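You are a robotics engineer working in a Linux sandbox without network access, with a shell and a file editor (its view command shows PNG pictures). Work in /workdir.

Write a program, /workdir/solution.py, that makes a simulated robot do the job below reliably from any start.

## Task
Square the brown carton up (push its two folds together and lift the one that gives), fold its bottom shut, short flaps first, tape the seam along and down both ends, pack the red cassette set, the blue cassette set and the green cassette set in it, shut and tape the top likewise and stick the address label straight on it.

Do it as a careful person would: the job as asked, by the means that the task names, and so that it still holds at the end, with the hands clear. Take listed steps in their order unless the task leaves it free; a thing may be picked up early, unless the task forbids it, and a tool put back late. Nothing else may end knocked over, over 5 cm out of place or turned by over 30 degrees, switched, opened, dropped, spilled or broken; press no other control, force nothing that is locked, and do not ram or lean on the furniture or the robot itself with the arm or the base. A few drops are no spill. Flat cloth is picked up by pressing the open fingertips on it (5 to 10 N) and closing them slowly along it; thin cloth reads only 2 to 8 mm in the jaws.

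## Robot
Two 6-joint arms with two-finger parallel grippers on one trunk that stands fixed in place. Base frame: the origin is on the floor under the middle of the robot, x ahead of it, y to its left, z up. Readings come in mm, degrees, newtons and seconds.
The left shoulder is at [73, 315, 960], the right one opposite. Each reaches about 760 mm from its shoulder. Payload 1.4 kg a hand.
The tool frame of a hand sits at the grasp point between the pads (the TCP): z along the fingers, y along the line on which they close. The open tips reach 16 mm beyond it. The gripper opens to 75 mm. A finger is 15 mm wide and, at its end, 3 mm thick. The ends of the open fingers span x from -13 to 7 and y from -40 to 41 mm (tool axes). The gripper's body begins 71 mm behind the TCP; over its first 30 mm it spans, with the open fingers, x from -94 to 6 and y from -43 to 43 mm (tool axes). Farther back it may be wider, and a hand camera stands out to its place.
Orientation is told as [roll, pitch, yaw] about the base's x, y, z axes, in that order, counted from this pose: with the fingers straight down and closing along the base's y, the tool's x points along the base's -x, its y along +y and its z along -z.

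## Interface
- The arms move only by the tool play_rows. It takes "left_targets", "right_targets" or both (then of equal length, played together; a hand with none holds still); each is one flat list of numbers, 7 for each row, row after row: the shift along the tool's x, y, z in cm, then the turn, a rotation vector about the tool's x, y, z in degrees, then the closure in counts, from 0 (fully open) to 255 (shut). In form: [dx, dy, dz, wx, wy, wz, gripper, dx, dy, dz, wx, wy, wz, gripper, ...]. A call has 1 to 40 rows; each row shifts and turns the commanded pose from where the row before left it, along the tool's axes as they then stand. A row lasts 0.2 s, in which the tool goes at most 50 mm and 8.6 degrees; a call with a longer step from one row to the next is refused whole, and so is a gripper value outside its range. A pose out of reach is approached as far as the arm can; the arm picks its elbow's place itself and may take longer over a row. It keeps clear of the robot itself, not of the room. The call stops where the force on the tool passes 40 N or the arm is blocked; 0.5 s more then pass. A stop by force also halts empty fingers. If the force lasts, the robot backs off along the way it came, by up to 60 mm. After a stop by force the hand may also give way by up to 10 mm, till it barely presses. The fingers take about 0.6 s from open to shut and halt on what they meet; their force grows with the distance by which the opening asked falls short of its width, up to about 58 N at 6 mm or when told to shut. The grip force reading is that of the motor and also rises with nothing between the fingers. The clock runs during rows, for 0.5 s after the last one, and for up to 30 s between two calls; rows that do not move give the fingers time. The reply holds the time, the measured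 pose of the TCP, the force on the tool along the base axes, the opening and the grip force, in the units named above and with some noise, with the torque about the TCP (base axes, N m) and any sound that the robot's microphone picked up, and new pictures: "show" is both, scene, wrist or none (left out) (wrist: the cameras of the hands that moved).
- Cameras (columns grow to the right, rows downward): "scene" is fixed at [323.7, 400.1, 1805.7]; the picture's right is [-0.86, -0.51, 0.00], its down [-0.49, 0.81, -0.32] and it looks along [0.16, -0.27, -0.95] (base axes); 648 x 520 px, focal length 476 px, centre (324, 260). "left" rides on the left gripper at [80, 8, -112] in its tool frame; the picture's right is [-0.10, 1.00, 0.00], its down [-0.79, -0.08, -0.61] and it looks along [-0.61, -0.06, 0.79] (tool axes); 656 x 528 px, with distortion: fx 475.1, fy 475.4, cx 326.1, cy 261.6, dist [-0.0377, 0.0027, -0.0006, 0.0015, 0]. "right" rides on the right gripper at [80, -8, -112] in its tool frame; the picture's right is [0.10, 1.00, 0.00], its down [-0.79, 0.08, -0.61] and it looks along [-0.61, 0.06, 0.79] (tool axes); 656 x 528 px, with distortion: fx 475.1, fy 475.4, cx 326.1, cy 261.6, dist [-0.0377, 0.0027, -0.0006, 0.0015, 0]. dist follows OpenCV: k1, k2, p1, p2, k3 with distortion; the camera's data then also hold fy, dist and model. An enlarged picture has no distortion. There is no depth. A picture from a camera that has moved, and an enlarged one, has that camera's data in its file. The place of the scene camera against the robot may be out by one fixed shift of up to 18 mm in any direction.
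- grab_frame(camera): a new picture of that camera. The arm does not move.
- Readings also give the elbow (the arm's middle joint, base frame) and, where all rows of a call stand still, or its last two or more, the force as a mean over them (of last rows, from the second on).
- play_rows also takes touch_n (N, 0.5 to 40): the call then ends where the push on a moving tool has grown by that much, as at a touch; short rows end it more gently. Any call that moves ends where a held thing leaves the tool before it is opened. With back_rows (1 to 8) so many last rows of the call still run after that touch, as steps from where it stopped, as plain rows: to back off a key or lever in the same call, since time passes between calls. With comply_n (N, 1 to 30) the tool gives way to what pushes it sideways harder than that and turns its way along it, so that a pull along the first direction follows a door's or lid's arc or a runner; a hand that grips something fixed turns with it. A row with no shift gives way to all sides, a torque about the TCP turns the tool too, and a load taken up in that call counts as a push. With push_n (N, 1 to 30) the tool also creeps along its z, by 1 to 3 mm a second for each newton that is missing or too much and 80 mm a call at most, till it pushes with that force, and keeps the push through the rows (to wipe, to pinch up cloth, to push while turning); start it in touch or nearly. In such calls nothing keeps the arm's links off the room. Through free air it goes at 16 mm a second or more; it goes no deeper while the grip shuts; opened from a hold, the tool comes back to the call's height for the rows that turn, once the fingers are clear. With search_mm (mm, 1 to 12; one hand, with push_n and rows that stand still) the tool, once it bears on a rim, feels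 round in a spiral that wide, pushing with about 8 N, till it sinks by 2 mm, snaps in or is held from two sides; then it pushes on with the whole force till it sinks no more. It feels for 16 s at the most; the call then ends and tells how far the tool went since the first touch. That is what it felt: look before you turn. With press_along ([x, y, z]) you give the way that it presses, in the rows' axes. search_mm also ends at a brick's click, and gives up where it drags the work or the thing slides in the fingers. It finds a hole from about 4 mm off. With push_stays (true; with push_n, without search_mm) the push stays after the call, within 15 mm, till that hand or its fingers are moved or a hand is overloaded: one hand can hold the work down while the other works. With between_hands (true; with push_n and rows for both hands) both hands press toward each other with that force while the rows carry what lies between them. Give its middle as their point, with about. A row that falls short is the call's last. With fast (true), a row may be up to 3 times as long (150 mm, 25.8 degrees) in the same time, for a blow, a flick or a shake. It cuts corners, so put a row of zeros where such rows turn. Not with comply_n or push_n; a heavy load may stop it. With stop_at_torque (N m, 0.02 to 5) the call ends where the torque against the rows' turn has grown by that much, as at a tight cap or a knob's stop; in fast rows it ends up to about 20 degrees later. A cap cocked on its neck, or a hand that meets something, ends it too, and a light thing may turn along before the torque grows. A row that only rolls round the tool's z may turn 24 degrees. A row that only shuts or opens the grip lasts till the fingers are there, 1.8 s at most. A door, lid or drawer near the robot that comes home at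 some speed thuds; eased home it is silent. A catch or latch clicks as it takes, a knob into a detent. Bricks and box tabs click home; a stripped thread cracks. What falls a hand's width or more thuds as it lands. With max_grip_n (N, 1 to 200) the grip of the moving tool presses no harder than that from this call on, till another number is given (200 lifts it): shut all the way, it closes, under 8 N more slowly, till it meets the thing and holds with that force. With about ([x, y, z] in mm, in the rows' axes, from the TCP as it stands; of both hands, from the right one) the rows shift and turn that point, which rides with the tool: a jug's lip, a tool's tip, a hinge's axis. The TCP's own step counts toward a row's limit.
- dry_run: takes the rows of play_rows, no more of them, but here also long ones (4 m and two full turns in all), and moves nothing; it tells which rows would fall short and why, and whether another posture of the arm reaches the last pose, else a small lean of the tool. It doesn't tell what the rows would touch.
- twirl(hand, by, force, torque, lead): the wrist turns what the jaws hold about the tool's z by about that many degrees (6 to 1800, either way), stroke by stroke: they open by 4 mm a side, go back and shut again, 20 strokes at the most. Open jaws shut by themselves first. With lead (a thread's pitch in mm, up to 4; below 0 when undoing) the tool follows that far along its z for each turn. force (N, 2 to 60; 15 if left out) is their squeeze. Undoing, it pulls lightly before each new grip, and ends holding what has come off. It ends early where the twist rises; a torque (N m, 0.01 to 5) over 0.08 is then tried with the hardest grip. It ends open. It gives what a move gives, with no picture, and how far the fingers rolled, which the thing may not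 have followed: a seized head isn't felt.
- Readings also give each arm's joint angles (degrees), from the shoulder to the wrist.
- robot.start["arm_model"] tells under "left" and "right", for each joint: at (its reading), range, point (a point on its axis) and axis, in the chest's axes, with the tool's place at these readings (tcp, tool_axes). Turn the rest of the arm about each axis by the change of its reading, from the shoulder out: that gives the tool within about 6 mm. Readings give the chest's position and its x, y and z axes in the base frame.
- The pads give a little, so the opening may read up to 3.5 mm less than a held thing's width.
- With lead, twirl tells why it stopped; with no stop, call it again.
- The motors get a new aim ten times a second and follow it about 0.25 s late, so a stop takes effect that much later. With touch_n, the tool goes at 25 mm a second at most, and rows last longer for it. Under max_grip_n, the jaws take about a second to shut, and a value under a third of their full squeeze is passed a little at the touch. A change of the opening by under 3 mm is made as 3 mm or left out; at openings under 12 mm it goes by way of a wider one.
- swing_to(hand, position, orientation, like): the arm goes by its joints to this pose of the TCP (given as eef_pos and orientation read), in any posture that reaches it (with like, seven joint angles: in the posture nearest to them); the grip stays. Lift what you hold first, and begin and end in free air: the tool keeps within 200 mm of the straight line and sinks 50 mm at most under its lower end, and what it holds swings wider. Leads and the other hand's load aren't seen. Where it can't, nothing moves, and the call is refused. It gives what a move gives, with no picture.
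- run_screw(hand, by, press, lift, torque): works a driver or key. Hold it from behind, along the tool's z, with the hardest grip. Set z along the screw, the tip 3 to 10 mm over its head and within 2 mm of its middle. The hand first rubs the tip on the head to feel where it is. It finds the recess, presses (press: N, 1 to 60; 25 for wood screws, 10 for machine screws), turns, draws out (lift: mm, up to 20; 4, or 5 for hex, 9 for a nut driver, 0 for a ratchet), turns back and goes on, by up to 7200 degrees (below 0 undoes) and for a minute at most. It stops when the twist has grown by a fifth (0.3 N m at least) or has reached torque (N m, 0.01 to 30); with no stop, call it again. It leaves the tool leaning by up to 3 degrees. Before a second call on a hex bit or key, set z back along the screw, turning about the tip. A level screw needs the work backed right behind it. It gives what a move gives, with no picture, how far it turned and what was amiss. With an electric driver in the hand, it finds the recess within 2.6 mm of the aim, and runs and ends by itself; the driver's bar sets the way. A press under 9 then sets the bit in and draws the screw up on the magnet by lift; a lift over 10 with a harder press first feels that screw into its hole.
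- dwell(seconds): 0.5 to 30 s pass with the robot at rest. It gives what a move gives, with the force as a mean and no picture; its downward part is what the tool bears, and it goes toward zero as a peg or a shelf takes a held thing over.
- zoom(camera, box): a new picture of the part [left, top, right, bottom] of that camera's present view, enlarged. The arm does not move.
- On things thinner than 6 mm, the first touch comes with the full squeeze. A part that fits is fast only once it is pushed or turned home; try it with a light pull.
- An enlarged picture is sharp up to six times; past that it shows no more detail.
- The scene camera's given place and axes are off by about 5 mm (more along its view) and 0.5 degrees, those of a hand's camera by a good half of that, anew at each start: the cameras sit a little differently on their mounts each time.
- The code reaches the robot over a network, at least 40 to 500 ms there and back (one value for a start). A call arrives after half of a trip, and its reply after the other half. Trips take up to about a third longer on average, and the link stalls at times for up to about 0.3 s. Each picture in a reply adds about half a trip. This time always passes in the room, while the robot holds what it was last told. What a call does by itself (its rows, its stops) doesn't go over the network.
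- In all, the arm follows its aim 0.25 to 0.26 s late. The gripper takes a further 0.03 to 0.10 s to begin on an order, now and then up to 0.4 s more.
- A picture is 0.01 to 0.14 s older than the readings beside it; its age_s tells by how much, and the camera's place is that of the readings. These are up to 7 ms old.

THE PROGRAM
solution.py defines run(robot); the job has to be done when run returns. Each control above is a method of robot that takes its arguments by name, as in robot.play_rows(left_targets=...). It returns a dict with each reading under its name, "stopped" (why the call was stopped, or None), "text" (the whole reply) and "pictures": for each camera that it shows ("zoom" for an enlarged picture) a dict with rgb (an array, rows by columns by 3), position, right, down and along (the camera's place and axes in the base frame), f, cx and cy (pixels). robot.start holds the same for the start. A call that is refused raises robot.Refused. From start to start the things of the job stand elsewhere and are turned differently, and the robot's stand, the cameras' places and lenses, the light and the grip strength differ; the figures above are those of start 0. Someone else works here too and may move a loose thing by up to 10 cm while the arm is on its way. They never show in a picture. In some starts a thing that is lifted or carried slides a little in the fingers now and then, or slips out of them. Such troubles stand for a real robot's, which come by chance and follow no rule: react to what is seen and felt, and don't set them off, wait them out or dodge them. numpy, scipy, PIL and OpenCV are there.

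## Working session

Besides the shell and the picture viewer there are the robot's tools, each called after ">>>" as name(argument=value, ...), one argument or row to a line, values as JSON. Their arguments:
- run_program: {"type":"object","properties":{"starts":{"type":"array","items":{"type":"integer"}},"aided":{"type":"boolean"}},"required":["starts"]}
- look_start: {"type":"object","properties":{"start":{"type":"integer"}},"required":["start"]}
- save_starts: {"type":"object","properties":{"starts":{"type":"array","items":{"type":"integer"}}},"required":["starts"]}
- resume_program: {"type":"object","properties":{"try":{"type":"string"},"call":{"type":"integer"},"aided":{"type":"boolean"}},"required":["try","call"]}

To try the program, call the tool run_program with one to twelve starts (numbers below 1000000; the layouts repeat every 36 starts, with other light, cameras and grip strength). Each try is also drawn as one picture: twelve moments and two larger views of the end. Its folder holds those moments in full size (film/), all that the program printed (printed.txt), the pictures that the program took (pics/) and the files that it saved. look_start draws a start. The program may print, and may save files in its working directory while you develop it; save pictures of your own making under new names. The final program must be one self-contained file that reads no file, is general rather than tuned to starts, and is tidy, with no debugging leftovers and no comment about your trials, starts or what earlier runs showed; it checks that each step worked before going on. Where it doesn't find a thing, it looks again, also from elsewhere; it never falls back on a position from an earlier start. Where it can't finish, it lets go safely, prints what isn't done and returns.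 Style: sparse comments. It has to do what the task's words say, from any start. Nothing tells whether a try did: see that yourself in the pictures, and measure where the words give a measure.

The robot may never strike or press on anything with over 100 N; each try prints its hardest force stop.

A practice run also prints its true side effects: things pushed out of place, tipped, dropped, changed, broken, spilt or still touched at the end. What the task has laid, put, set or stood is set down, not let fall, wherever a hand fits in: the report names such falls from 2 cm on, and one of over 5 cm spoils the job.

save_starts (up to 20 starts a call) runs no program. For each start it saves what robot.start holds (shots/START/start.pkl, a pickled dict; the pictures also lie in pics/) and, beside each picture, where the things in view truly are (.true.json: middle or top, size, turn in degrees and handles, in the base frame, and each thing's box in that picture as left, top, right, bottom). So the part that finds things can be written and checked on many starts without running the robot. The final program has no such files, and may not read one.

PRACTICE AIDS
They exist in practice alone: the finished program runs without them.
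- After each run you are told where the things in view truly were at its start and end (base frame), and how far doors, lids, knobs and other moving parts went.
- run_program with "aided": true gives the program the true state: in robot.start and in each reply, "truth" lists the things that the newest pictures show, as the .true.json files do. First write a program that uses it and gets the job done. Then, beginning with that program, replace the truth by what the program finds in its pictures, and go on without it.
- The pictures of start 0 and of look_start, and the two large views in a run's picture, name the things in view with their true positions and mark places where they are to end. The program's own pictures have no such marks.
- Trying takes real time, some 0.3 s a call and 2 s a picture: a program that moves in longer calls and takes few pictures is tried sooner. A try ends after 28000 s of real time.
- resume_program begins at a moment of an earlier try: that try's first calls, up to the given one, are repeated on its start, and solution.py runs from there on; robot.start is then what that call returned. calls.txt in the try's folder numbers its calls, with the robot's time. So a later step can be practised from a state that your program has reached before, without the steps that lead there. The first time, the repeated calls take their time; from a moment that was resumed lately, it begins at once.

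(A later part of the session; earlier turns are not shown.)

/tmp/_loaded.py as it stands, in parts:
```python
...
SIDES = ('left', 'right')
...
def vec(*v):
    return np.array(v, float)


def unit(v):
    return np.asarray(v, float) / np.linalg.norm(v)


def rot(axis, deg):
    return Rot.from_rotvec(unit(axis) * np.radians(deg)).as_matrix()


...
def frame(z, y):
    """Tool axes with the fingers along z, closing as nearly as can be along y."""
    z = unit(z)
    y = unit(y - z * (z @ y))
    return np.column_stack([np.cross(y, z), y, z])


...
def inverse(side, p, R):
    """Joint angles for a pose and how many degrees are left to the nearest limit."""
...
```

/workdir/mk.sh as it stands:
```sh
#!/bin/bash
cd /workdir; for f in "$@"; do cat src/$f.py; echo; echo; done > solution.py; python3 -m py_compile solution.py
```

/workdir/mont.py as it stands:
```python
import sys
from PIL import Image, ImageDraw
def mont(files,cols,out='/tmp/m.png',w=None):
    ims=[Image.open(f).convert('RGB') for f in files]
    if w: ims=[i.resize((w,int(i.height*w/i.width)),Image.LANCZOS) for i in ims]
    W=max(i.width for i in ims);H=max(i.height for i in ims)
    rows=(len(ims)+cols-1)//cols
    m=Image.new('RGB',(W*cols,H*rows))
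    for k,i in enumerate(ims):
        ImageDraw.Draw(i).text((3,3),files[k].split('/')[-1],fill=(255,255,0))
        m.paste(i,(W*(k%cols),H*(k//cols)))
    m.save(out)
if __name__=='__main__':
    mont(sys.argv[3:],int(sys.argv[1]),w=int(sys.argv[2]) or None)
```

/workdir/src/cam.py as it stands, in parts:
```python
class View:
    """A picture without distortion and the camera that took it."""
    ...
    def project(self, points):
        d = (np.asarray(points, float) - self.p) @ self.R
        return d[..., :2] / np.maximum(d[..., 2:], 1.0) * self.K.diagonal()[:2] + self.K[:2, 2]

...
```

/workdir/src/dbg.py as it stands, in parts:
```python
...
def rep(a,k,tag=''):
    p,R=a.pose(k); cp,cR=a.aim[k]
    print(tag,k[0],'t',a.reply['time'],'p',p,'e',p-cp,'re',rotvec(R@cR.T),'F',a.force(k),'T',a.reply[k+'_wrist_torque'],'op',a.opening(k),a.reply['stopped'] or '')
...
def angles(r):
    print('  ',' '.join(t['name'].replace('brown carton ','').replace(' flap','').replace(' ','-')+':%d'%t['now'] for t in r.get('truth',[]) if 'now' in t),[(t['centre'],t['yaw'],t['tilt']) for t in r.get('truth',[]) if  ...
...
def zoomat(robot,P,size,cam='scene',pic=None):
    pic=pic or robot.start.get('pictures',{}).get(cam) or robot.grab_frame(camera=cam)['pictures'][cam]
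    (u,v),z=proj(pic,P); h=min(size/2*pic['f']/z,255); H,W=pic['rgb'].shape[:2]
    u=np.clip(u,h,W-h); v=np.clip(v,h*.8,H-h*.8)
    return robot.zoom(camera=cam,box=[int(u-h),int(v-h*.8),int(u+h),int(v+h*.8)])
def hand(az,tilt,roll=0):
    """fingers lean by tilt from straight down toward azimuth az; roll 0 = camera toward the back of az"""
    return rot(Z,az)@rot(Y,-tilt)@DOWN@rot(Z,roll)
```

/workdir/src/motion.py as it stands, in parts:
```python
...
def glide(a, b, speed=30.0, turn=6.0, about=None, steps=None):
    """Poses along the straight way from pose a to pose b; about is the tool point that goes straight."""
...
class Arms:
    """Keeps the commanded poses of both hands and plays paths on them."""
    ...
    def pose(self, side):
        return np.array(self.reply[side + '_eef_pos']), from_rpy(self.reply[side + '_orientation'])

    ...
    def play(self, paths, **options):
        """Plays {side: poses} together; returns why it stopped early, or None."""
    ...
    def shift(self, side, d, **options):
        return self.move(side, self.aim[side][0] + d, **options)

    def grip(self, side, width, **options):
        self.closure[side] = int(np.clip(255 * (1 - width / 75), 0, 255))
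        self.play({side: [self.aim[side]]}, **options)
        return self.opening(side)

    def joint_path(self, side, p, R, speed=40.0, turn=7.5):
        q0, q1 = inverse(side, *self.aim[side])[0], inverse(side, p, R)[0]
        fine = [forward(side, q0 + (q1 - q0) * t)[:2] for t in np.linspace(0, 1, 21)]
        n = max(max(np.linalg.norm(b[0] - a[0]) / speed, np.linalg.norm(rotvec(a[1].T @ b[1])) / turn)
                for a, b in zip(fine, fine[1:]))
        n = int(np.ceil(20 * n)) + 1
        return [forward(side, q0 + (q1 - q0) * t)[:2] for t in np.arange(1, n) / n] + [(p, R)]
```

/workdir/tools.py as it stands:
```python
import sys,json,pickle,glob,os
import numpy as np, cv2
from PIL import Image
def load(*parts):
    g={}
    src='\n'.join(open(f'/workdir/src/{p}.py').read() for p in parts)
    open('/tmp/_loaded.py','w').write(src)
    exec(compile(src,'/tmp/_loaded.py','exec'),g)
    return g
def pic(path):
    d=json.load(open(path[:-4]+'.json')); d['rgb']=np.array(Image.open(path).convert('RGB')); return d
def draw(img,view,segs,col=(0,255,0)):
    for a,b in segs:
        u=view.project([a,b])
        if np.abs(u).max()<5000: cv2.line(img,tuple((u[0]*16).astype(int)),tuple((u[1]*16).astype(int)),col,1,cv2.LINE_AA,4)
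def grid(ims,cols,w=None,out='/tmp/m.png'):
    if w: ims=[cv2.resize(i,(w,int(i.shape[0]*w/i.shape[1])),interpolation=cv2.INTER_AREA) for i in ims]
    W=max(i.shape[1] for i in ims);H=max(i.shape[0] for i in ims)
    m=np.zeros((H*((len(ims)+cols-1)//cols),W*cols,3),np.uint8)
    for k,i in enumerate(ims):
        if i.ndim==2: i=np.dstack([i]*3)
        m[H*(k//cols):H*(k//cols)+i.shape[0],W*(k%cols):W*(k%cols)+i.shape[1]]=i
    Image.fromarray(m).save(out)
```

View /tmp/m.png

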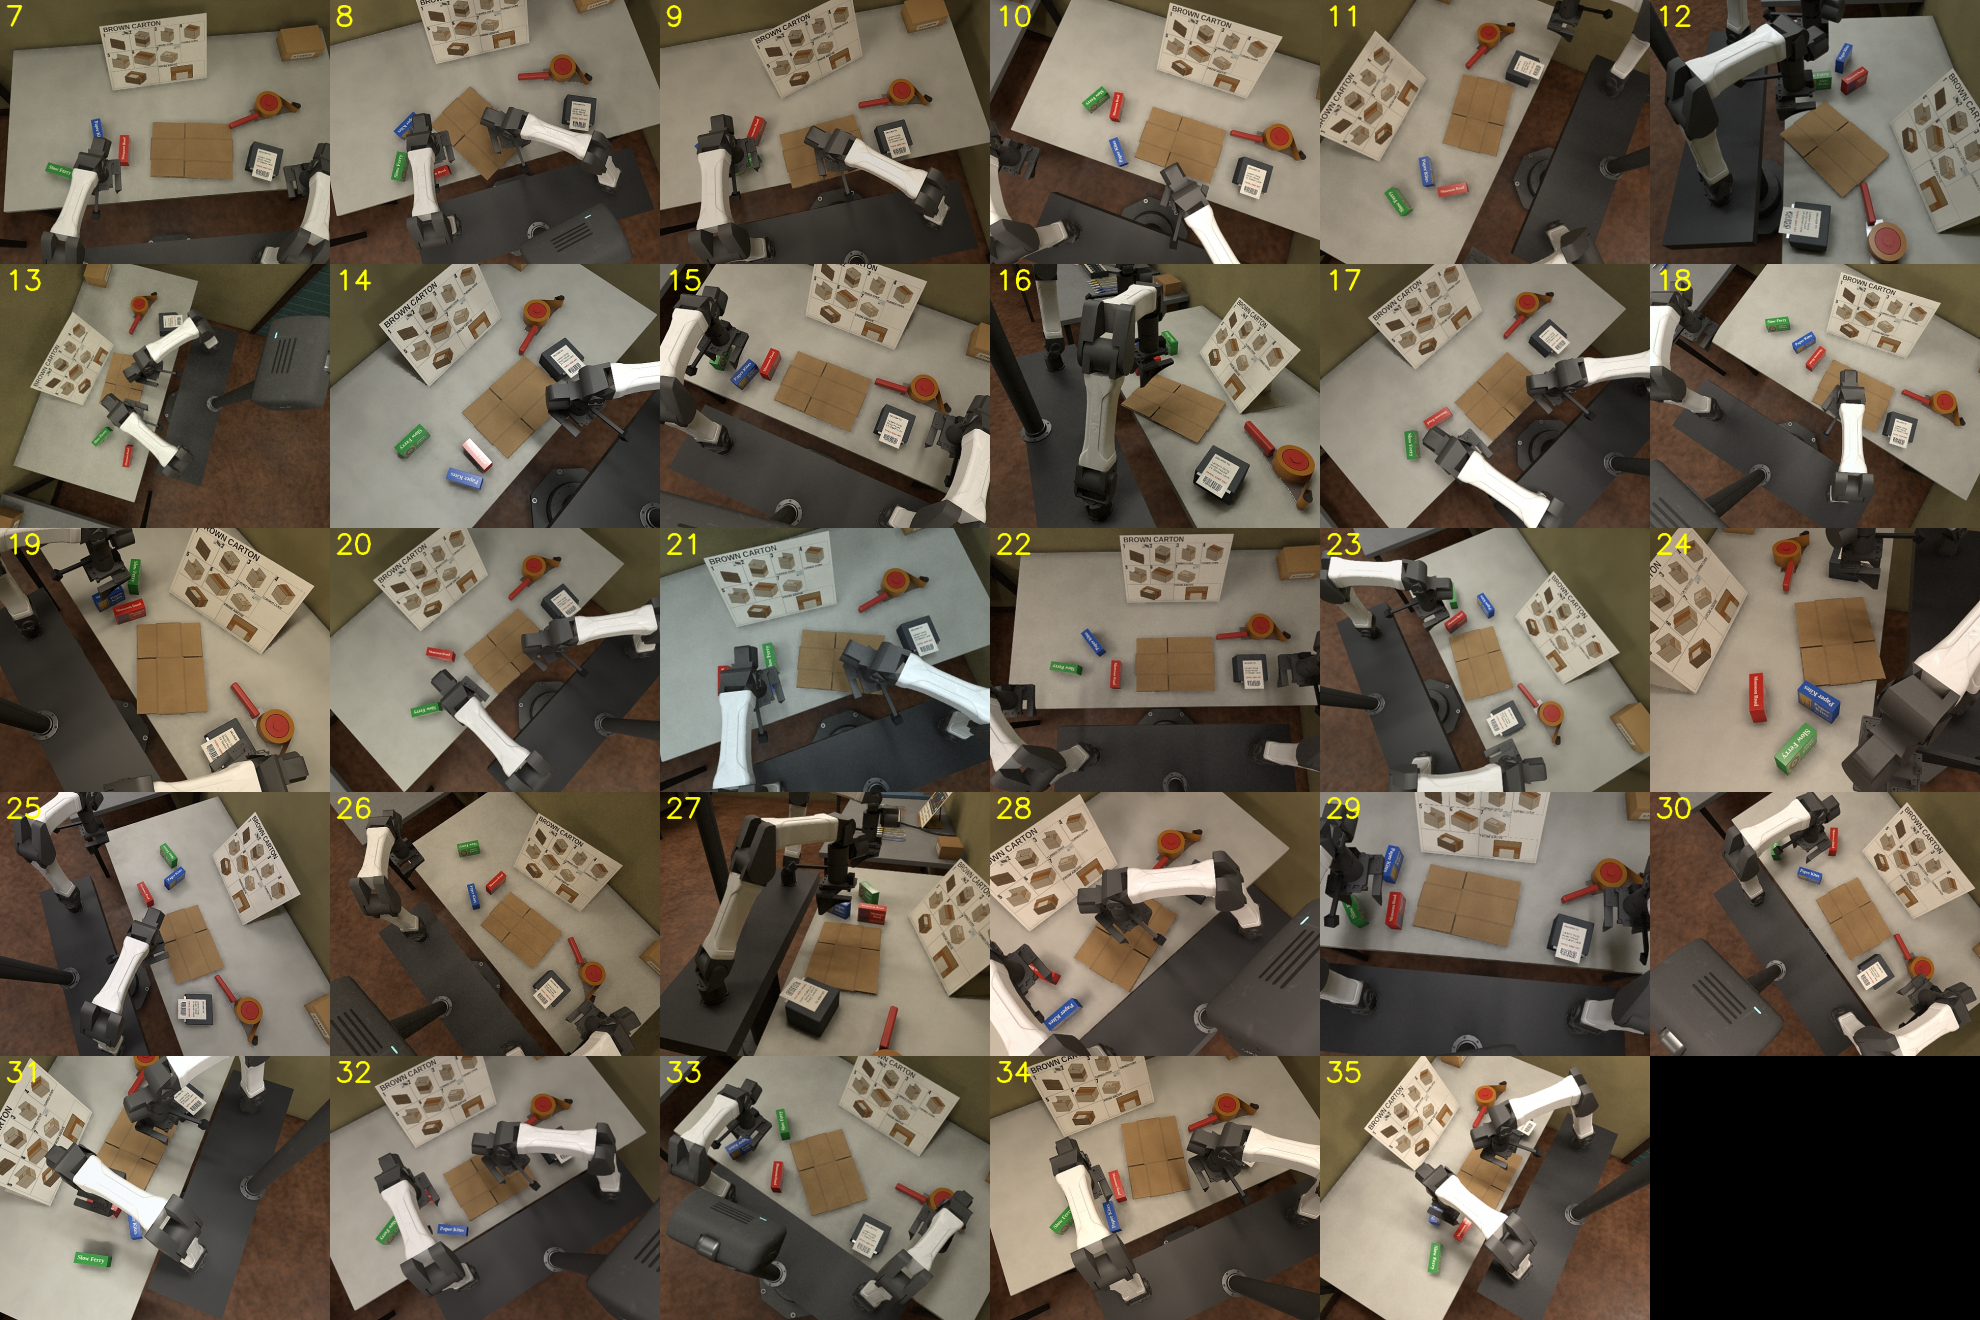

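```bash
cd /workdir; cat > src/x1.py <<'E'
def run(robot):
    a=Arms(robot)
    c=vec(400,91,740); u=vec(np.cos(np.radians(-59)),np.sin(np.radians(-59)),0); v=np.cross(Z,u)
    TIP=vec(0,0,16)
    def lean(d,t): # fingers lean toward d, closing axis in that plane, camera toward robot
        z=d*np.sin(np.radians(t))-Z*np.cos(np.radians(t))
        R=frame(z,d)
        return R if R[:,0]@v<0 else frame(z,-d)
    RL,RR=lean(u,45),lean(-u,40)
    pl=c-u*112-RL@TIP; pr=c+u*252-RR@TIP
    for s,p,R in(('left',pl,RL),('right',pr,RR)): print(inverse(s,p,R),inverse(s,p+Z*150,R))
    a.closure={s:255 for s in SIDES}
    a.play({'left':a.joint_path('left',pl+Z*150,RL),'right':a.joint_path('right',pr+Z*150,RR)})
    a.play({s:glide(a.aim[s],(p+Z*20,R)) for s,p,R in(('left',pl,RL),('right',pr,RR))})
    for s in SIDES:
        a.shift(s,-Z*35,touch_n=4,speed=4); rep(a,s); a.shift(s,Z*1.5)
    zoomat(robot,c+u*70+Z*60,600)
    a.shift('left',u*11,speed=3,rest=2); rep(a,'left')
    a.shift('right',-u*30,speed=2,touch_n=6); rep(a,'right'); rep(a,'left')
    r=zoomat(robot,c+u*70+Z*60,600); angles(r)
    p0=a.aim['right'][0]
    arc=lambda t: p0+u*140*(np.cos(np.radians(t))-1)+Z*140*np.sin(np.radians(t))
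    t0=0
    for t1 in (10,30,60,90,110):
        a.play({'right':[(arc(t)-u*2,RR) for t in np.arange(t0+2.5,t1+1,2.5)]+[(arc(t1)-u*2,RR)]*2}); t0=t1
        rep(a,'right'); rep(a,'left')
        r=zoomat(robot,c+u*70+Z*60,600); angles(r)
    a.play({'right':[(arc(t)+u*2+Z*3,RR) for t in np.arange(110,60,-2.5)]}); a.shift('right',u*40+Z*60)
    r=zoomat(robot,c+u*70+Z*60,600); angles(r)
    robot.dwell(seconds=10)
    r=zoomat(robot,c+u*70+Z*60,600); angles(r)
E
./mk.sh kin motion dbg x1
cat > last.sh <<'E'
#!/bin/bash
# last.sh COLS WIDTH [glob] : montage of the pictures of the newest run
cd /workdir; d=$(ls -dt runs/* | head -1); python3 mont.py $1 $2 $(ls $d/pics/${3:-*zoom}.png | tail -${4:-24})
E
chmod +x last.sh
```

```text
(no output)
```

>>> run_program(
  starts=[16],
  aided=true,
)

```text
start 16: the program crashed; ended at 0 s after 1 calls; force stops 0; side effects: none; picture: runs/007_start16/film.png
truly, at the start (base frame, mm): brown carton middle [400.0, 91.0, 742.0], turned -59.0 degrees; cassette set middle [430.0, 268.0, 776.0], turned 174.0 degrees; brown carton inside top [364.0, 69.0, 813.0], turned -59.0 degrees; cassette set middle [462.0, 382.0, 776.0], turned -8.0 degrees; cassette set middle [597.0, 387.0, 776.0], turned 89.0 degrees; address label middle [385.0, -329.0, 815.0], turned -61.0 degrees; brown carton front bottom flap middle [328.0, 47.0, 742.0], turned to 0.0 degrees (shut 90.0, open 0.0); brown carton left bottom flap middle [316.0, 75.0, 748.0], turned to 0.0 degrees (shut 90.0, open 0.0); brown carton back bottom flap middle [400.0, -73.0, 751.0], turned to 0.0 degrees (shut 90.0, open 0.0); brown carton left wall middle [384.0, 116.0, 748.0], turned to 2.0 degrees (shut 90.0, open 0.0); brown carton right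 bottom flap middle [419.0, -96.0, 744.0], turned to -0.0 degrees (shut 90.0, open 0.0); brown carton back wall middle [472.0, -29.0, 751.0], turned to 178.0 degrees (shut 90.0, open 0.0); brown carton left top flap middle [453.0, 158.0, 748.0], turned to 0.0 degrees (shut 90.0, open 0.0); brown carton front top flap middle [471.0, 134.0, 742.0], turned to 0.0 degrees (shut 90.0, open 0.0); brown carton back top flap middle [544.0, 14.0, 751.0], turned to 0.0 degrees (shut 90.0, open 0.0); label feeder middle [408.0, -316.0, 777.0], turned -61.0 degrees
truly, at the end (base frame, mm): brown carton middle [400.0, 91.0, 742.0], turned -59.0 degrees; cassette set middle [430.0, 268.0, 776.0], turned 174.0 degrees; brown carton inside top [364.0, 69.0, 813.0], turned -59.0 degrees; cassette set middle [462.0, 382.0, 776.0], turned -8.0 degrees; cassette set middle [597.0, 387.0, 776.0], turned 89.0 degrees; address label middle [385.0, -329.0, 815.0], turned -61.0 degrees; brown carton front bottom flap middle [328.0, 47.0, 742.0], turned to 0.0 degrees (shut 90.0, open 0.0); brown carton left bottom flap middle [316.0, 75.0, 748.0], turned to 0.0 degrees (shut 90.0, open 0.0); brown carton back bottom flap middle [400.0, -73.0, 751.0], turned to 0.0 degrees (shut 90.0, open 0.0); brown carton left wall middle [384.0, 116.0, 748.0], turned to 2.0 degrees (shut 90.0, open 0.0); brown carton right bottom flap middle [419.0, -96.0, 744.0], turned to -0.0 degrees (shut 90.0, open 0.0); brown carton back wall middle [472.0, -29.0, 751.0], turned to 178.0 degrees (shut 90.0, open 0.0); brown carton left top flap middle [453.0, 158.0, 748.0], turned to 0.0 degrees (shut 90.0, open 0.0); brown carton front top flap middle [471.0, 134.0, 742.0], turned to 0.0 degrees (shut 90.0,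 open 0.0); brown carton back top flap middle [544.0, 14.0, 751.0], turned to 0.0 degrees (shut 90.0, open 0.0); label feeder middle [408.0, -316.0, 777.0], turned -61.0 degrees
truly, parts that move: brown carton front bottom flap turns from 90 (shut) to 0 (open) degrees: 0 at the start, 0 to 0 on the way, 0 at the end; brown carton left bottom flap turns from 90 (shut) to 0 (open) degrees: 0 at the start, 0 to 0 on the way, 0 at the end; brown carton back bottom flap turns from 90 (shut) to 0 (open) degrees: 0 at the start, 0 to 0 on the way, 0 at the end; brown carton left wall turns from 90 (shut) to 0 (open) degrees: 2 at the start, 2 to 2 on the way, 2 at the end; brown carton right bottom flap turns from 90 (shut) to 0 (open) degrees: -0 at the start, -0 to -0 on the way, -0 at the end; brown carton back wall turns from 90 (shut) to 0 (open) degrees: 178 at the start, 178 to 178 on the way, 178 at the end; brown carton left top flap turns from 90 (shut) to 0 (open) degrees: 0 at the start, 0 to 0 on the way, 0 at the end; brown carton front top flap turns from 90 (shut) to 0 (open) degrees: 0 at the start, 0 to 0 on the way, 0 at the end
(array([ -4.5,  33. , 146.9, -23.9,  50.7,  35.1]), np.float64(28.12757855479734)) (array([ -4.5,  -1.6, 138.3,  19.2,  50.7,  35.1]), np.float64(36.669119695896))
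(array([  9.7,  90.9,  13.8,  92.2,  53.2, -27. ]), np.float64(-30.760026055273613)) (array([  9.7,  76.3,  13.8, 106.8,  53.2, -27. ]), np.float64(-39.133373863115025))
Traceback (most recent call last):
  File "solution.py", line 212, in run
    a.play({'left':a.joint_path('left',pl+Z*150,RL),'right':a.joint_path('right',pr+Z*150,RR)})
    ~~~~~~^^^^^^^^^^^^^^^^^^^^^^^^^^^^^^^^^^^^^^^^^^^^^^^^^^^^^^^^^^^^^^^^^^^^^^^^^^^^^^^^^^^^^
  File "solution.py", line 148, in play
    self.reply = self.robot.play_rows(**targets, **options)
                 ~~~~~~~~~~~~~~~~~~~~^^^^^^^^^^^^^^^^^^^^^^
Refused: row 9 steps farther than a row can; nothing moved
```

```bash
cd /workdir; ./last.sh 3 500
```

```text
ls: cannot access 'runs/007_start16/pics/*zoom.png': No such file or directory
Traceback (most recent call last):
  File "/workdir/mont.py", line 14, in <module>
    mont(sys.argv[3:],int(sys.argv[1]),w=int(sys.argv[2]) or None)
    ~~~~^^^^^^^^^^^^^^^^^^^^^^^^^^^^^^^^^^^^^^^^^^^^^^^^^^^^^^^^^^
  File "/workdir/mont.py", line 6, in mont
    W=max(i.width for i in ims);H=max(i.height for i in ims)
ValueError: max() iterable argument is empty
```

View /tmp/m.png

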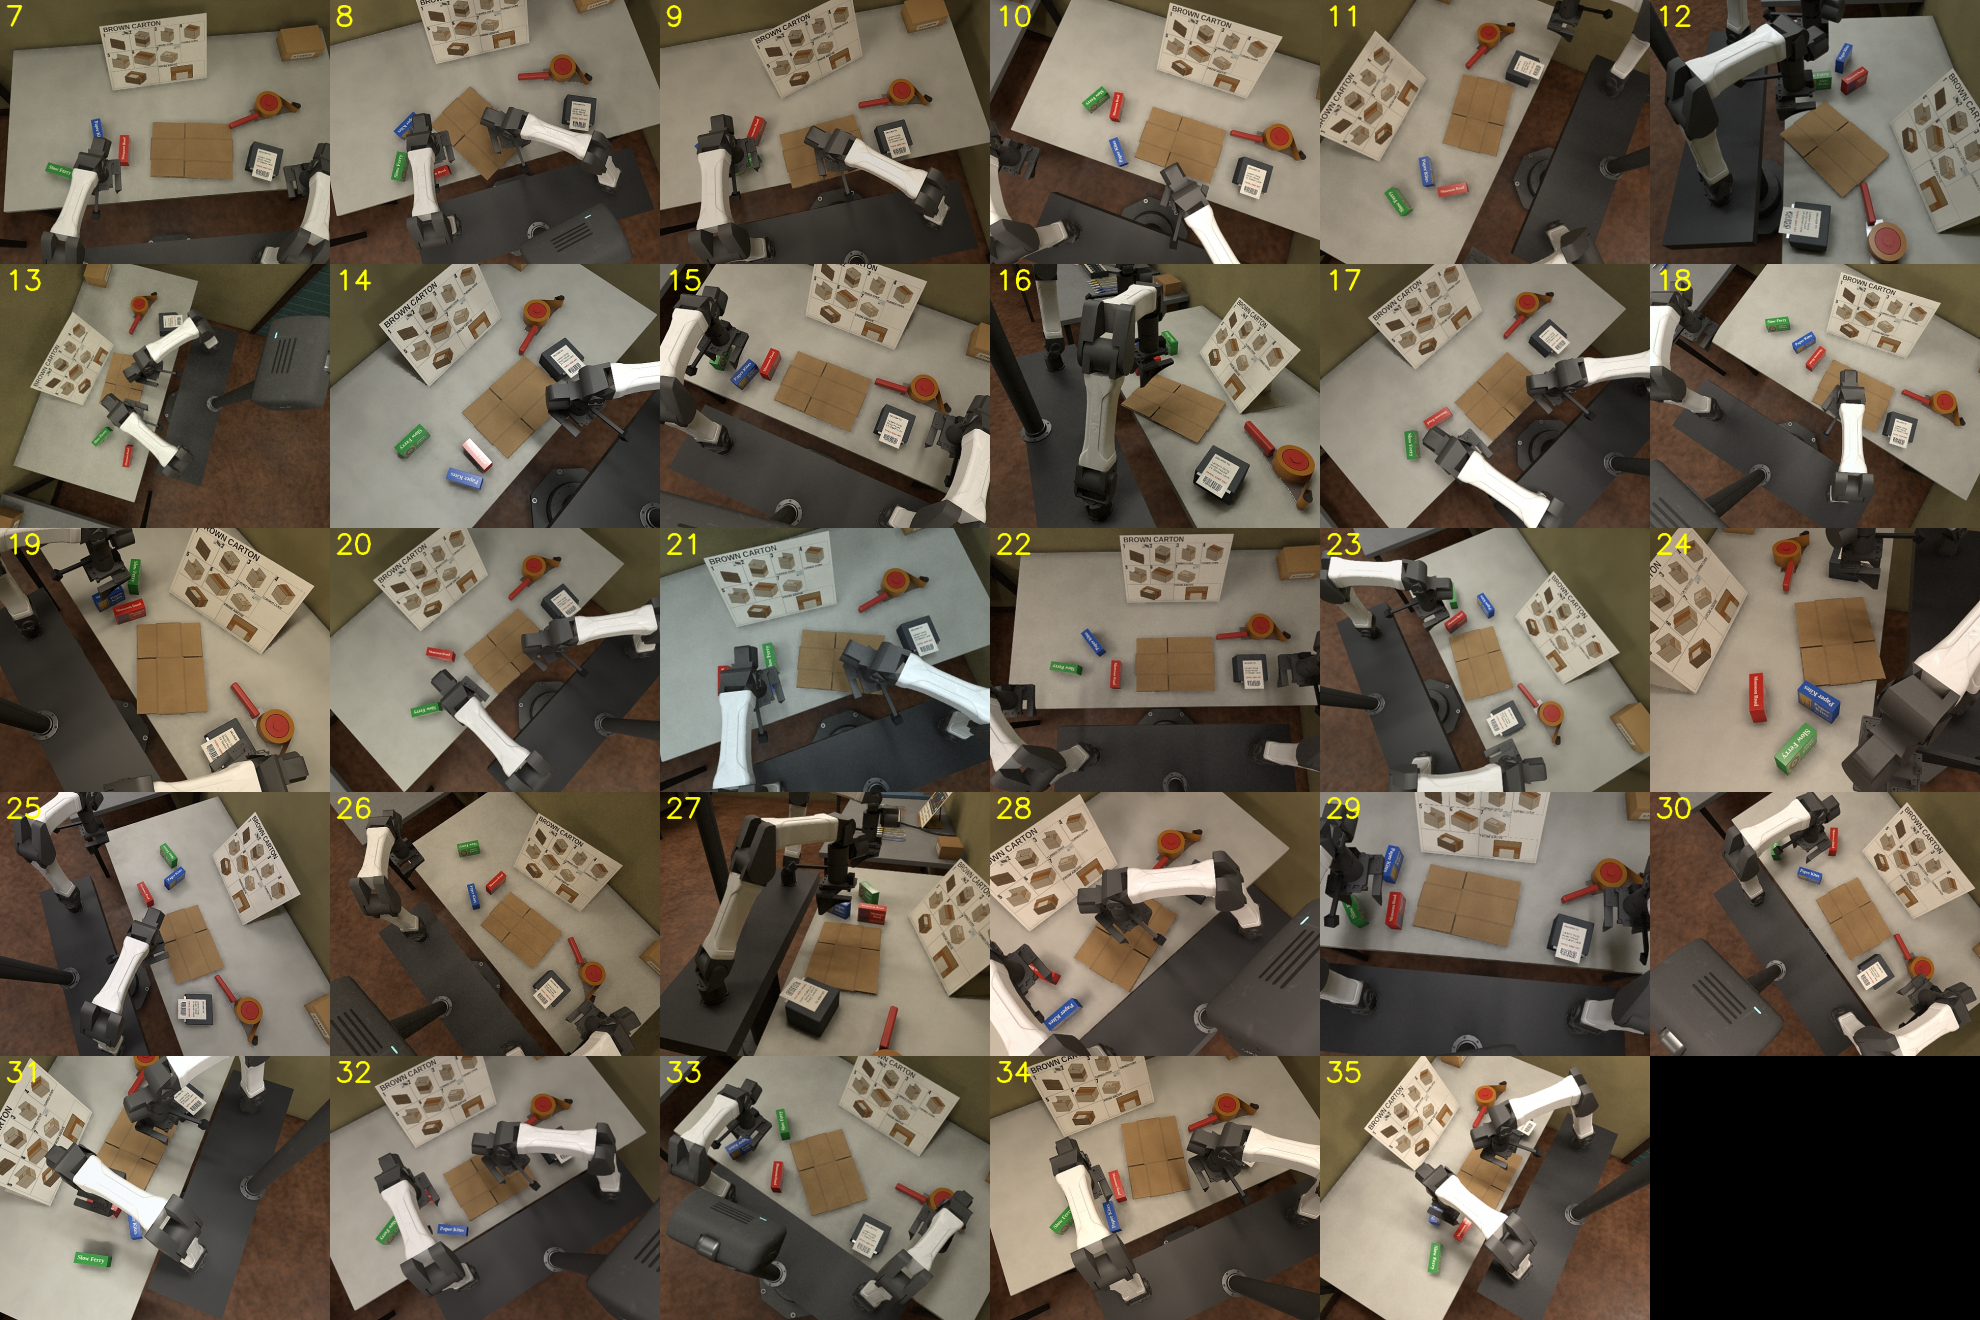

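```bash
cd /workdir; python3 - <<'E'
import re
s=open('src/x1.py').read()
s=s.replace("c=vec(400,91,740); u=vec(np.cos(np.radians(-59)),np.sin(np.radians(-59)),0)","c=vec(490,52,740); u=vec(np.cos(np.radians(-92)),np.sin(np.radians(-92)),0)")
s=s.replace("z=d*np.sin(np.radians(t))-Z*np.cos(np.radians(t))","z=d*np.sin(np.radians(t))-Z*np.cos(np.radians(t))+v*0.3")
s=s.replace("RL,RR=lean(u,45),lean(-u,40)","RL,RR=lean(u,45),lean(-u,35)")
open('src/x1.py','w').write(s)
E
cat > fake.py <<'E'
# kinematic dry run of solution.py: reports rows out of reach
import sys,pickle,copy
import numpy as np
g={}; exec(compile(open('/workdir/solution.py').read(),'solution.py','exec'),g)
class Fake:
    class Refused(Exception): pass
    def __init__(s,arg):
        s.start=pickle.load(open(f'/workdir/shots/{arg}/start.pkl','rb')); s.r=copy.copy(s.start); s.n=0
        s.P={k:(np.array(s.r[k+'_eef_pos']),g['from_rpy'](s.r[k+'_orientation'])) for k in g['SIDES']}
    def play_rows(s,**kw):
        s.n+=1
        for k in g['SIDES']:
            rows=kw.get(k+'_targets')
            if not rows: continue
            p,R=s.P[k]; worst=(99,)
            for i,r in enumerate(np.reshape(rows,(-1,7))):
                if np.linalg.norm(r[:3])>5 or np.linalg.norm(r[3:6])>8.6: print('!!LONG',s.n,k,i,r)
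                p=p+R@r[:3]*10; R=R@g['from_rotvec'](r[3:6]); q,room=g['inverse'](k,p,R)
                if room<worst[0]: worst=(room,i,p.round(),q.round())
            if worst[0]<2: print('!!REACH call',s.n,k,worst)
            s.P[k]=(p,R); s.r=dict(s.r); s.r[k+'_eef_pos']=list(p); s.r[k+'_orientation']=list(g['to_rpy'](R)); s.r[k+'_joint angles']=list(np.insert(q,2,0))
        return s.r
    def __getattr__(s,n): return lambda **k: s.r
for n in('rep','angles','truth'): g[n]=lambda *a,**k:None
g['run'](Fake(sys.argv[1]))
E
./mk.sh kin motion dbg x1; python3 fake.py 25
```

```text
(array([ 1.6, 50. , 99.6,  7.7, 47.2, -0.4]), np.float64(45.231140413427354)) (array([ 1.6, 32.1, 91.3, 33.9, 47.2, -0.4]), np.float64(45.231140413427354))
(array([  0.1,  44.4, 105.4,   8.8,  57.4,   2.3]), np.float64(55.40575876790382)) (array([ 0.1, 27. , 94.8, 36.8, 57.4,  2.3]), np.float64(51.17331060018612))
```

>>> run_program(
  starts=[25],
  aided=true,
)

```text
start 25: the program ran to its end; ended at 46 s after 25 calls; force stops 0; side effects: post set1 is still touched; picture: runs/008_start25/film.png
truly, at the start (base frame, mm): brown carton middle [490.0, 52.0, 742.0], turned -92.0 degrees; cassette set middle [382.0, 279.0, 776.0], turned -84.0 degrees; brown carton inside top [448.0, 54.0, 813.0], turned -92.0 degrees; cassette set middle [552.0, 309.0, 776.0], turned 20.0 degrees; cassette set middle [572.0, 446.0, 776.0], turned 102.0 degrees; address label middle [381.0, -296.0, 815.0], turned -113.0 degrees; brown carton back bottom flap middle [401.0, -85.0, 751.0], turned to 0.0 degrees (shut 90.0, open 0.0); brown carton right bottom flap middle [403.0, -115.0, 744.0], turned to -0.0 degrees (shut 90.0, open 0.0); brown carton front bottom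 flap middle [406.0, 55.0, 742.0], turned to 0.0 degrees (shut 90.0, open 0.0); brown carton left bottom flap middle [411.0, 85.0, 748.0], turned to 0.0 degrees (shut 90.0, open 0.0); brown carton back wall middle [484.0, -88.0, 751.0], turned to 178.0 degrees (shut 90.0, open 0.0); brown carton left wall middle [491.0, 82.0, 748.0], turned to 2.0 degrees (shut 90.0, open 0.0); label feeder middle [405.0, -306.0, 777.0], turned -113.0 degrees; brown carton back top flap middle [568.0, -91.0, 751.0], turned to 0.0 degrees (shut 90.0, open 0.0); brown carton front top flap middle [573.0, 49.0, 742.0], turned to 0.0 degrees (shut 90.0, open 0.0); brown carton left top flap middle [571.0, 79.0, 748.0], turned to 0.0 degrees (shut 90.0, open 0.0)
truly, at the end (base frame, mm): brown carton middle [490.0, 52.0, 742.0], turned -92.0 degrees; cassette set middle [377.0, 275.0, 776.0], turned -83.0 degrees; brown carton inside top [448.0, 54.0, 813.0], turned -92.0 degrees; cassette set middle [552.0, 309.0, 776.0], turned 20.0 degrees; cassette set middle [572.0, 446.0, 776.0], turned 102.0 degrees; address label middle [381.0, -296.0, 815.0], turned -113.0 degrees; brown carton left wall middle [491.0, 82.0, 748.0], turned to 2.0 degrees (shut 90.0, open 0.0); brown carton left bottom flap middle [411.0, 85.0, 748.0], turned to 0.0 degrees (shut 90.0, open 0.0); brown carton left top flap middle [571.0, 79.0, 748.0], turned to 0.0 degrees (shut 90.0, open 0.0); brown carton front bottom flap middle [406.0, 55.0, 742.0], turned to 0.0 degrees (shut 90.0, open 0.0); brown carton front top flap middle [573.0, 49.0, 742.0], turned to 0.0 degrees (shut 90.0, open 0.0); brown carton back wall middle [484.0, -88.0, 751.0], turned to 178.0 degrees (shut 90.0, open 0.0); brown carton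 back bottom flap middle [401.0, -85.0, 751.0], turned to 0.0 degrees (shut 90.0, open 0.0); brown carton right top flap middle [563.0, -121.0, 744.0], turned to -0.0 degrees (shut 90.0, open 0.0); brown carton back top flap middle [568.0, -91.0, 751.0], turned to 0.0 degrees (shut 90.0, open 0.0); label feeder middle [405.0, -306.0, 777.0], turned -113.0 degrees
truly, parts that move: brown carton back bottom flap turns from 90 (shut) to 0 (open) degrees: 0 at the start, 0 to 0 on the way, 0 at the end; brown carton right bottom flap turns from 90 (shut) to 0 (open) degrees: -0 at the start, -0 to -0 on the way, -0 at the end; brown carton front bottom flap turns from 90 (shut) to 0 (open) degrees: 0 at the start, 0 to 0 on the way, 0 at the end; brown carton left bottom flap turns from 90 (shut) to 0 (open) degrees: 0 at the start, 0 to 0 on the way, 0 at the end; brown carton back wall turns from 90 (shut) to 0 (open) degrees: 178 at the start, 178 to 178 on the way, 178 at the end; brown carton left wall turns from 90 (shut) to 0 (open) degrees: 2 at the start, 2 to 2 on the way, 2 at the end; brown carton back top flap turns from 90 (shut) to 0 (open) degrees: 0 at the start, 0 to 0 on the way, 0 at the end; brown carton front top flap turns from 90 (shut) to 0 (open) degrees: 0 at the start, 0 to 0 on the way, 0 at the end
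[-0.3  0.5 -0.3] F [ 0.2  0.7 -0.7] T [0.01, 0.06, -0.02] op 0.0 
   left-wall:2 back-wall:178 right-bottom:0 left-bottom:0 back-bottom:0 left-top:0 back-top:0 front-bottom:0 front-top:0 [([490.0, 52.0, 742.0], -92.0, 0)]
 r t 16.2 p [ 478.  -172.3  804.8] e [-0.4  1.8 -0.5] re [ 0.3 -0.3  0.3] F [ 0.6 -0.3 -0.9] T [0.02, 0.01, 0.02] op 0.0 
 l t 16.2 p [486.4 162.6 781.4] e [-2.2 -1.2 -1.4] re [-0.3  0.5 -0.3] F [0.5 0.5 0.3] T [0.05, 0.05, -0.03] op 0.0 
   left-wall:2 back-wall:178 right-bottom:0 left-bottom:0 left-top:0 back-bottom:0 back-top:0 front-bottom:0 front-top:0 [([490.0, 52.0, 742.0], -92.0, 0)]
 r t 19.0 p [ 478.4 -157.4  849.6] e [-0.6  0.1 -1.4] re [ 0.3 -0.2  0.3] F [-0.1 -0.2 -0.7] T [0.0, -0.05, 0.0] op 0.0 
 l t 19.0 p [486.4 162.6 781.4] e [-2.2 -1.2 -1.4] re [-0.3  0.5 -0.3] F [0.2 0.  0.2] T [0.01, 0.07, -0.04] op 0.0 
   left-wall:2 left-bottom:0 back-wall:178 left-top:0 right-bottom:0 front-bottom:0 back-bottom:0 back-top:0 front-top:0 [([490.0, 52.0, 742.0], -92.0, 0)]
 r t 22.6 p [ 479.9 -105.2  900.8] e [-0.9  1.1 -1.4] re [ 0.3 -0.2  0.3] F [-0.5 -0.1 -0.2] T [0.03, -0.04, -0.01] op 0.0 
 l t 22.6 p [486.3 162.5 781.4] e [-2.3 -1.3 -1.4] re [-0.3  0.5 -0.3] F [0.4 0.2 0.4] T [0.0, 0.06, 0.01] op 0.0 
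   left-wall:2 left-bottom:0 left-top:0 front-bottom:0 front-top:0 back-wall:178 back-bottom:0 right-bottom:0 back-top:0 [([490.0, 52.0, 742.0], -92.0, 0)]
 r t 26.2 p [481.3 -35.9 922.9] e [-1.9  0.4  1.9] re [ 0.3 -0.5  0.3] F [-2.2 -1.  -0.2] T [0.02, -0.02, 0.01] op 0.0 
 l t 26.2 p [486.3 162.5 781.4] e [-2.3 -1.3 -1.4] re [-0.3  0.5 -0.3] F [0.3 0.3 0.1] T [0.01, 0.03, -0.05] op 0.0 
   left-wall:2 left-bottom:0 left-top:0 front-bottom:0 front-top:0 back-wall:178 back-bottom:0 back-top:0 right-bottom:0 [([490.0, 52.0, 742.0], -92.0, 0)]
 r t 28.9 p [481.2  11.  912.8] e [-3.7 -0.5  0.2] re [0.1 0.1 0.6] F [-1.8 -0.9 -0.4] T [0.01, 0.02, 0.05] op 0.0 
 l t 28.9 p [486.3 162.5 781.4] e [-2.3 -1.3 -1.4] re [-0.3  0.5 -0.3] F [0.2 0.1 0.3] T [-0.02, 0.04, 0.01] op 0.0 
   left-wall:2 left-bottom:0 left-top:0 front-bottom:0 front-top:0 back-wall:178 back-bottom:0 back-top:0 right-bottom:0 [([490.0, 52.0, 742.0], -92.0, 0)]
   left-wall:2 left-bottom:0 left-top:0 front-bottom:0 front-top:0 back-wall:178 right-bottom:0 back-bottom:0 back-top:0 [([490.0, 52.0, 742.0], -92.0, 0)]
   left-wall:2 left-bottom:0 left-top:0 front-bottom:0 front-top:0 back-wall:178 right-bottom:0 back-bottom:0 back-top:0 [([490.0, 52.0, 742.0], -92.0, 0)]
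```

```bash
cd /workdir; ./last.sh 3 500
```

```text
(no output)
```

```bash
cd /workdir; head -9 runs/008_start25/printed.txt | cut -c1-200; ./last.sh 2 500 '*zoom' 2
```

```text
(array([ 1.6, 50. , 99.6,  7.7, 47.2, -0.4]), np.float64(45.231140413427354)) (array([ 1.6, 32.1, 91.3, 33.9, 47.2, -0.4]), np.float64(45.231140413427354))
(array([  0.1,  44.4, 105.4,   8.8,  57.4,   2.3]), np.float64(55.40575876790382)) (array([ 0.1, 27. , 94.8, 36.8, 57.4,  2.3]), np.float64(51.17331060018612))
 l t 6.0 p [489.  174.8 781.3] e [0. 0. 0.] re [0. 0. 0.] F [2.  1.5 3.7] T [0.32, 0.47, -0.25] op 0.0 stopped in row 2 (left hand): the force on the tool changed by as much as was asked; the commande
 r t 7.9 p [ 477.2 -208.2  779.5] e [0. 0. 0.] re [0. 0. 0.] F [-1.3 -0.9  0.9] T [-0.04, -0.02, 0.02] op 0.0 stopped in row 2 (right hand): the force on the tool changed by as much as was asked; the 
 l t 10.7 p [486.6 162.8 781.5] e [-2.  -1.  -1.3] re [-0.3  0.4 -0.3] F [1.  0.7 0.6] T [0.02, 0.1, -0.04] op 0.0 
 r t 14.3 p [ 476.4 -177.6  781.2] e [-1.8  0.6  0.2] re [0.2 0.2 0.5] F [ 0.8 -0.8 -0.4] T [0.0, 0.04, 0.02] op 0.0 
 l t 14.3 p [486.5 162.7 781.4] e [-2.1 -1.1 -1.4] re [-0.3  0.5 -0.3] F [ 0.2  0.7 -0.7] T [0.01, 0.06, -0.02] op 0.0 
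   left-wall:2 back-wall:178 right-bottom:0 left-bottom:0 back-bottom:0 left-top:0 back-top:0 front-bottom:0 front-top:0 [([490.0, 52.0, 742.0], -92.0, 0)]
 r t 16.2 p [ 478.  -172.3  804.8] e [-0.4  1.8 -0.5] re [ 0.3 -0.3  0.3] F [ 0.6 -0.3 -0.9] T [0.02, 0.01, 0.02] op 0.0 
```

View /tmp/m.png

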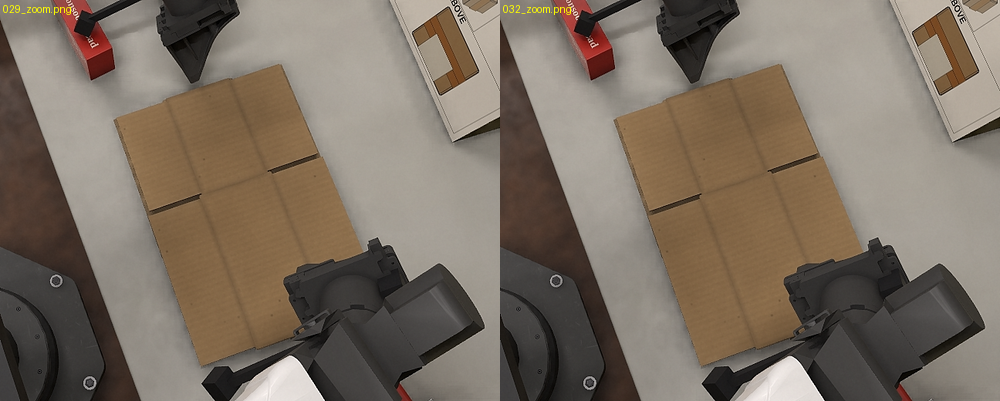

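```bash
cd /workdir; cat > src/x1.py <<'E'
def run(robot):
    a=Arms(robot); pic=robot.start['pictures']['scene']
    a.play({'left':a.joint_path('left',vec(250,480,980),hand(0,10))})
    out=[]
    p=vec(520,-120,1080); d=unit(p-pic['position'])
    zt=unit(vec(1,.45,0)-d*(d@vec(1,.45,0)))
    for R,w in ((frame(zt,d),0),(frame(zt,np.cross(d,zt)*(1 if np.cross(d,zt)[1]>0 else -1)),0),(frame(zt,np.cross(d,zt)*(1 if np.cross(d,zt)[1]>0 else -1)),75)):
        if inverse('right',p,R)[1]<0: R=R@rot(Z,180)
        a.play({'right':a.joint_path('right',p,R)}); a.grip('right',w); a.shift('right',Z*0,rest=3)
        r=zoomat(robot,p-R[:,2]*110,420); r2=zoomat(robot,p-R[:,2]*30,200)
        out.append((a.pose('right'),r['pictures']['zoom'],r2['pictures']['zoom']))
    pickle.dump(out,open('g.pkl','wb'))
E
./mk.sh kin motion dbg x1; python3 fake.py 29
```

```text
!!REACH call 2 right (np.float64(-6.532663589602862), 19, array([ 520., -120., 1080.]), array([  9.,  27., 130., -95.,  67.,  78.]))
!!REACH call 3 right (np.float64(-6.532663589602862), 0, array([ 520., -120., 1080.]), array([  9.,  27., 130., -95.,  67.,  78.]))
!!REACH call 4 right (np.float64(-6.532663589602862), 0, array([ 520., -120., 1080.]), array([  9.,  27., 130., -95.,  67.,  78.]))Traceback (most recent call last):
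  File "/workdir/fake.py", line 25, in <module>
    g['run'](Fake(sys.argv[1]))
    ~~~~~~~~^^^^^^^^^^^^^^^^^^^
  File "solution.py", line 210, in run
    out.append((a.pose('right'),r['pictures']['zoom'],r2['pictures']['zoom']))
                                ~~~~~~~~~~~~~^^^^^^^^
KeyError: 'zoom'
```

>>> run_program(
  starts=[29],
)

```text
start 29: the program ran to its end; ended at 22 s after 16 calls; force stops 0; side effects: none; picture: runs/009_start29/film.png
truly, at the start (base frame, mm): brown carton middle [427.0, 121.0, 742.0], turned -98.0 degrees; cassette set middle [362.0, 287.0, 776.0], turned 1.0 degrees; brown carton inside top [386.0, 126.0, 813.0], turned -98.0 degrees; cassette set middle [529.0, 328.0, 776.0], turned 172.0 degrees; cassette set middle [355.0, 428.0, 776.0], turned 33.0 degrees; address label middle [295.0, -292.0, 815.0], turned -102.0 degrees; label feeder middle [320.0, -297.0, 777.0], turned -102.0 degrees; brown carton left bottom flap middle [352.0, 161.0, 748.0], turned to 0.0 degrees (shut 90.0, open 0.0); red tape gun middle [533.0, -402.0, 769.0], turned -64.0 degrees; brown carton front bottom flap middle [344.0, 132.0, 742.0], turned to 0.0 degrees (shut 90.0, open 0.0); brown carton left wall middle [431.0, 150.0, 748.0], turned to 2.0 degrees (shut 90.0, open 0.0); brown carton left top flap middle [511.0, 140.0, 748.0], turned to 0.0 degrees (shut 90.0, open 0.0); brown carton front top flap middle [510.0, 109.0, 742.0], turned to 0.0 degrees (shut 90.0, open 0.0); brown carton back bottom flap middle [325.0, -6.0, 751.0], turned to 0.0 degrees (shut 90.0, open 0.0); brown carton right wall middle [404.0, -48.0, 744.0], turned to 2.0 degrees (shut 90.0, open 0.0); brown carton back wall middle [408.0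, -18.0, 751.0], turned to 178.0 degrees (shut 90.0, open 0.0)
truly, at the end (base frame, mm): brown carton middle [427.0, 121.0, 742.0], turned -98.0 degrees; cassette set middle [362.0, 287.0, 776.0], turned 1.0 degrees; brown carton inside top [386.0, 126.0, 813.0], turned -98.0 degrees; cassette set middle [529.0, 328.0, 776.0], turned 172.0 degrees; cassette set middle [355.0, 428.0, 776.0], turned 33.0 degrees; address label middle [295.0, -292.0, 815.0], turned -102.0 degrees; brown carton back top flap middle [491.0, -29.0, 751.0], turned to 0.0 degrees (shut 90.0, open 0.0); leaflet middle [694.0, 29.0, 873.0], turned -91.0 degrees; brown carton back wall middle [408.0, -18.0, 751.0], turned to 178.0 degrees (shut 90.0, open 0.0); brown carton back bottom flap middle [325.0, -6.0, 751.0], turned to 0.0 degrees (shut 90.0, open 0.0); label feeder middle [320.0, -297.0, 777.0], turned -102.0 degrees; brown carton left bottom flap middle [352.0, 161.0, 748.0], turned to 0.0 degrees (shut 90.0, open 0.0); brown carton front top flap middle [510.0, 109.0, 742.0], turned to 0.0 degrees (shut 90.0, open 0.0); brown carton left top flap middle [511.0, 140.0, 748.0], turned to 0.0 degrees (shut 90.0, open 0.0); brown carton front bottom flap middle [344.0, 132.0, 742.0], turned to 0.0 degrees (shut 90.0, open 0.0); brown carton left wall middle [431.0, 150.0, 748.0], turned to 2.0 degrees (shut 90.0, open 0.0)
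truly, parts that move: brown carton left bottom flap turns from 90 (shut) to 0 (open) degrees: 0 at the start, 0 to 0 on the way, 0 at the end; brown carton front bottom flap turns from 90 (shut) to 0 (open) degrees: 0 at the start, 0 to 0 on the way, 0 at the end; brown carton left wall turns from 90 (shut) to 0 (open) degrees: 2 at the start, 2 to 2 on the way, 2 at the end; brown carton left top flap turns from 90 (shut) to 0 (open) degrees: 0 at the start, 0 to 0 on the way, 0 at the end; brown carton front top flap turns from 90 (shut) to 0 (open) degrees: 0 at the start, 0 to 0 on the way, 0 at the end; brown carton back bottom flap turns from 90 (shut) to 0 (open) degrees: 0 at the start, 0 to 0 on the way, 0 at the end; brown carton right wall turns from 90 (shut) to 0 (open) degrees: 2 at the start, 2 to 2 on the way, 2 at the end; brown carton back wall turns from 90 (shut) to 0 (open) degrees: 178 at the start, 178 to 178 on the way, 178 at the end
```

```bash
cd /workdir; cat > g1.py <<'E'
from tools import *
globals().update(load('kin','cam'))
D=pickle.load(open(glob.glob('runs/009*/g.pkl')[0],'rb'))
ims=[[],[]]
for i,((p,R),a,b) in enumerate(D):
  for j,pc in enumerate((a,b)):
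    v=View(pc); ax=0 if i==0 else 1
    # resample on the tool plane through the TCP
    S=2.0 if j==0 else 4.0
    zz,ww=np.meshgrid(40-np.arange(640)/S,(np.arange(480)-240)/S-(0 if ax else 20*(j==1)))
    P=p+zz[...,None]*R[:,2]+ww[...,None]*R[:,ax]
    u=v.project(P).astype(np.float32); im=cv2.remap(v.rgb,u[...,0],u[...,1],cv2.INTER_CUBIC)
    im=(255*(im/255.)**0.6).astype(np.uint8)
    st=20 if j==0 else 10
    for z in range(-280,41,st):
        x=int((40-z)*S); im[::4,x:x+1]=(0,255,255) if z else (255,0,0); cv2.putText(im,str(z),(x,10),0,.35,(255,255,0),1)
    for w in range(-120,121,st):
        y=int((w-ww[0,0])*S)
        if 0<=y<480: im[y:y+1,::4]=(0,255,255) if w else (255,0,0); cv2.putText(im,str(w),(0,y),0,.35,(255,255,0),1)
    ims[j].append(im)
grid(ims[0]+ims[1],3)
E
python3 g1.py
```

```text
(no output)
```

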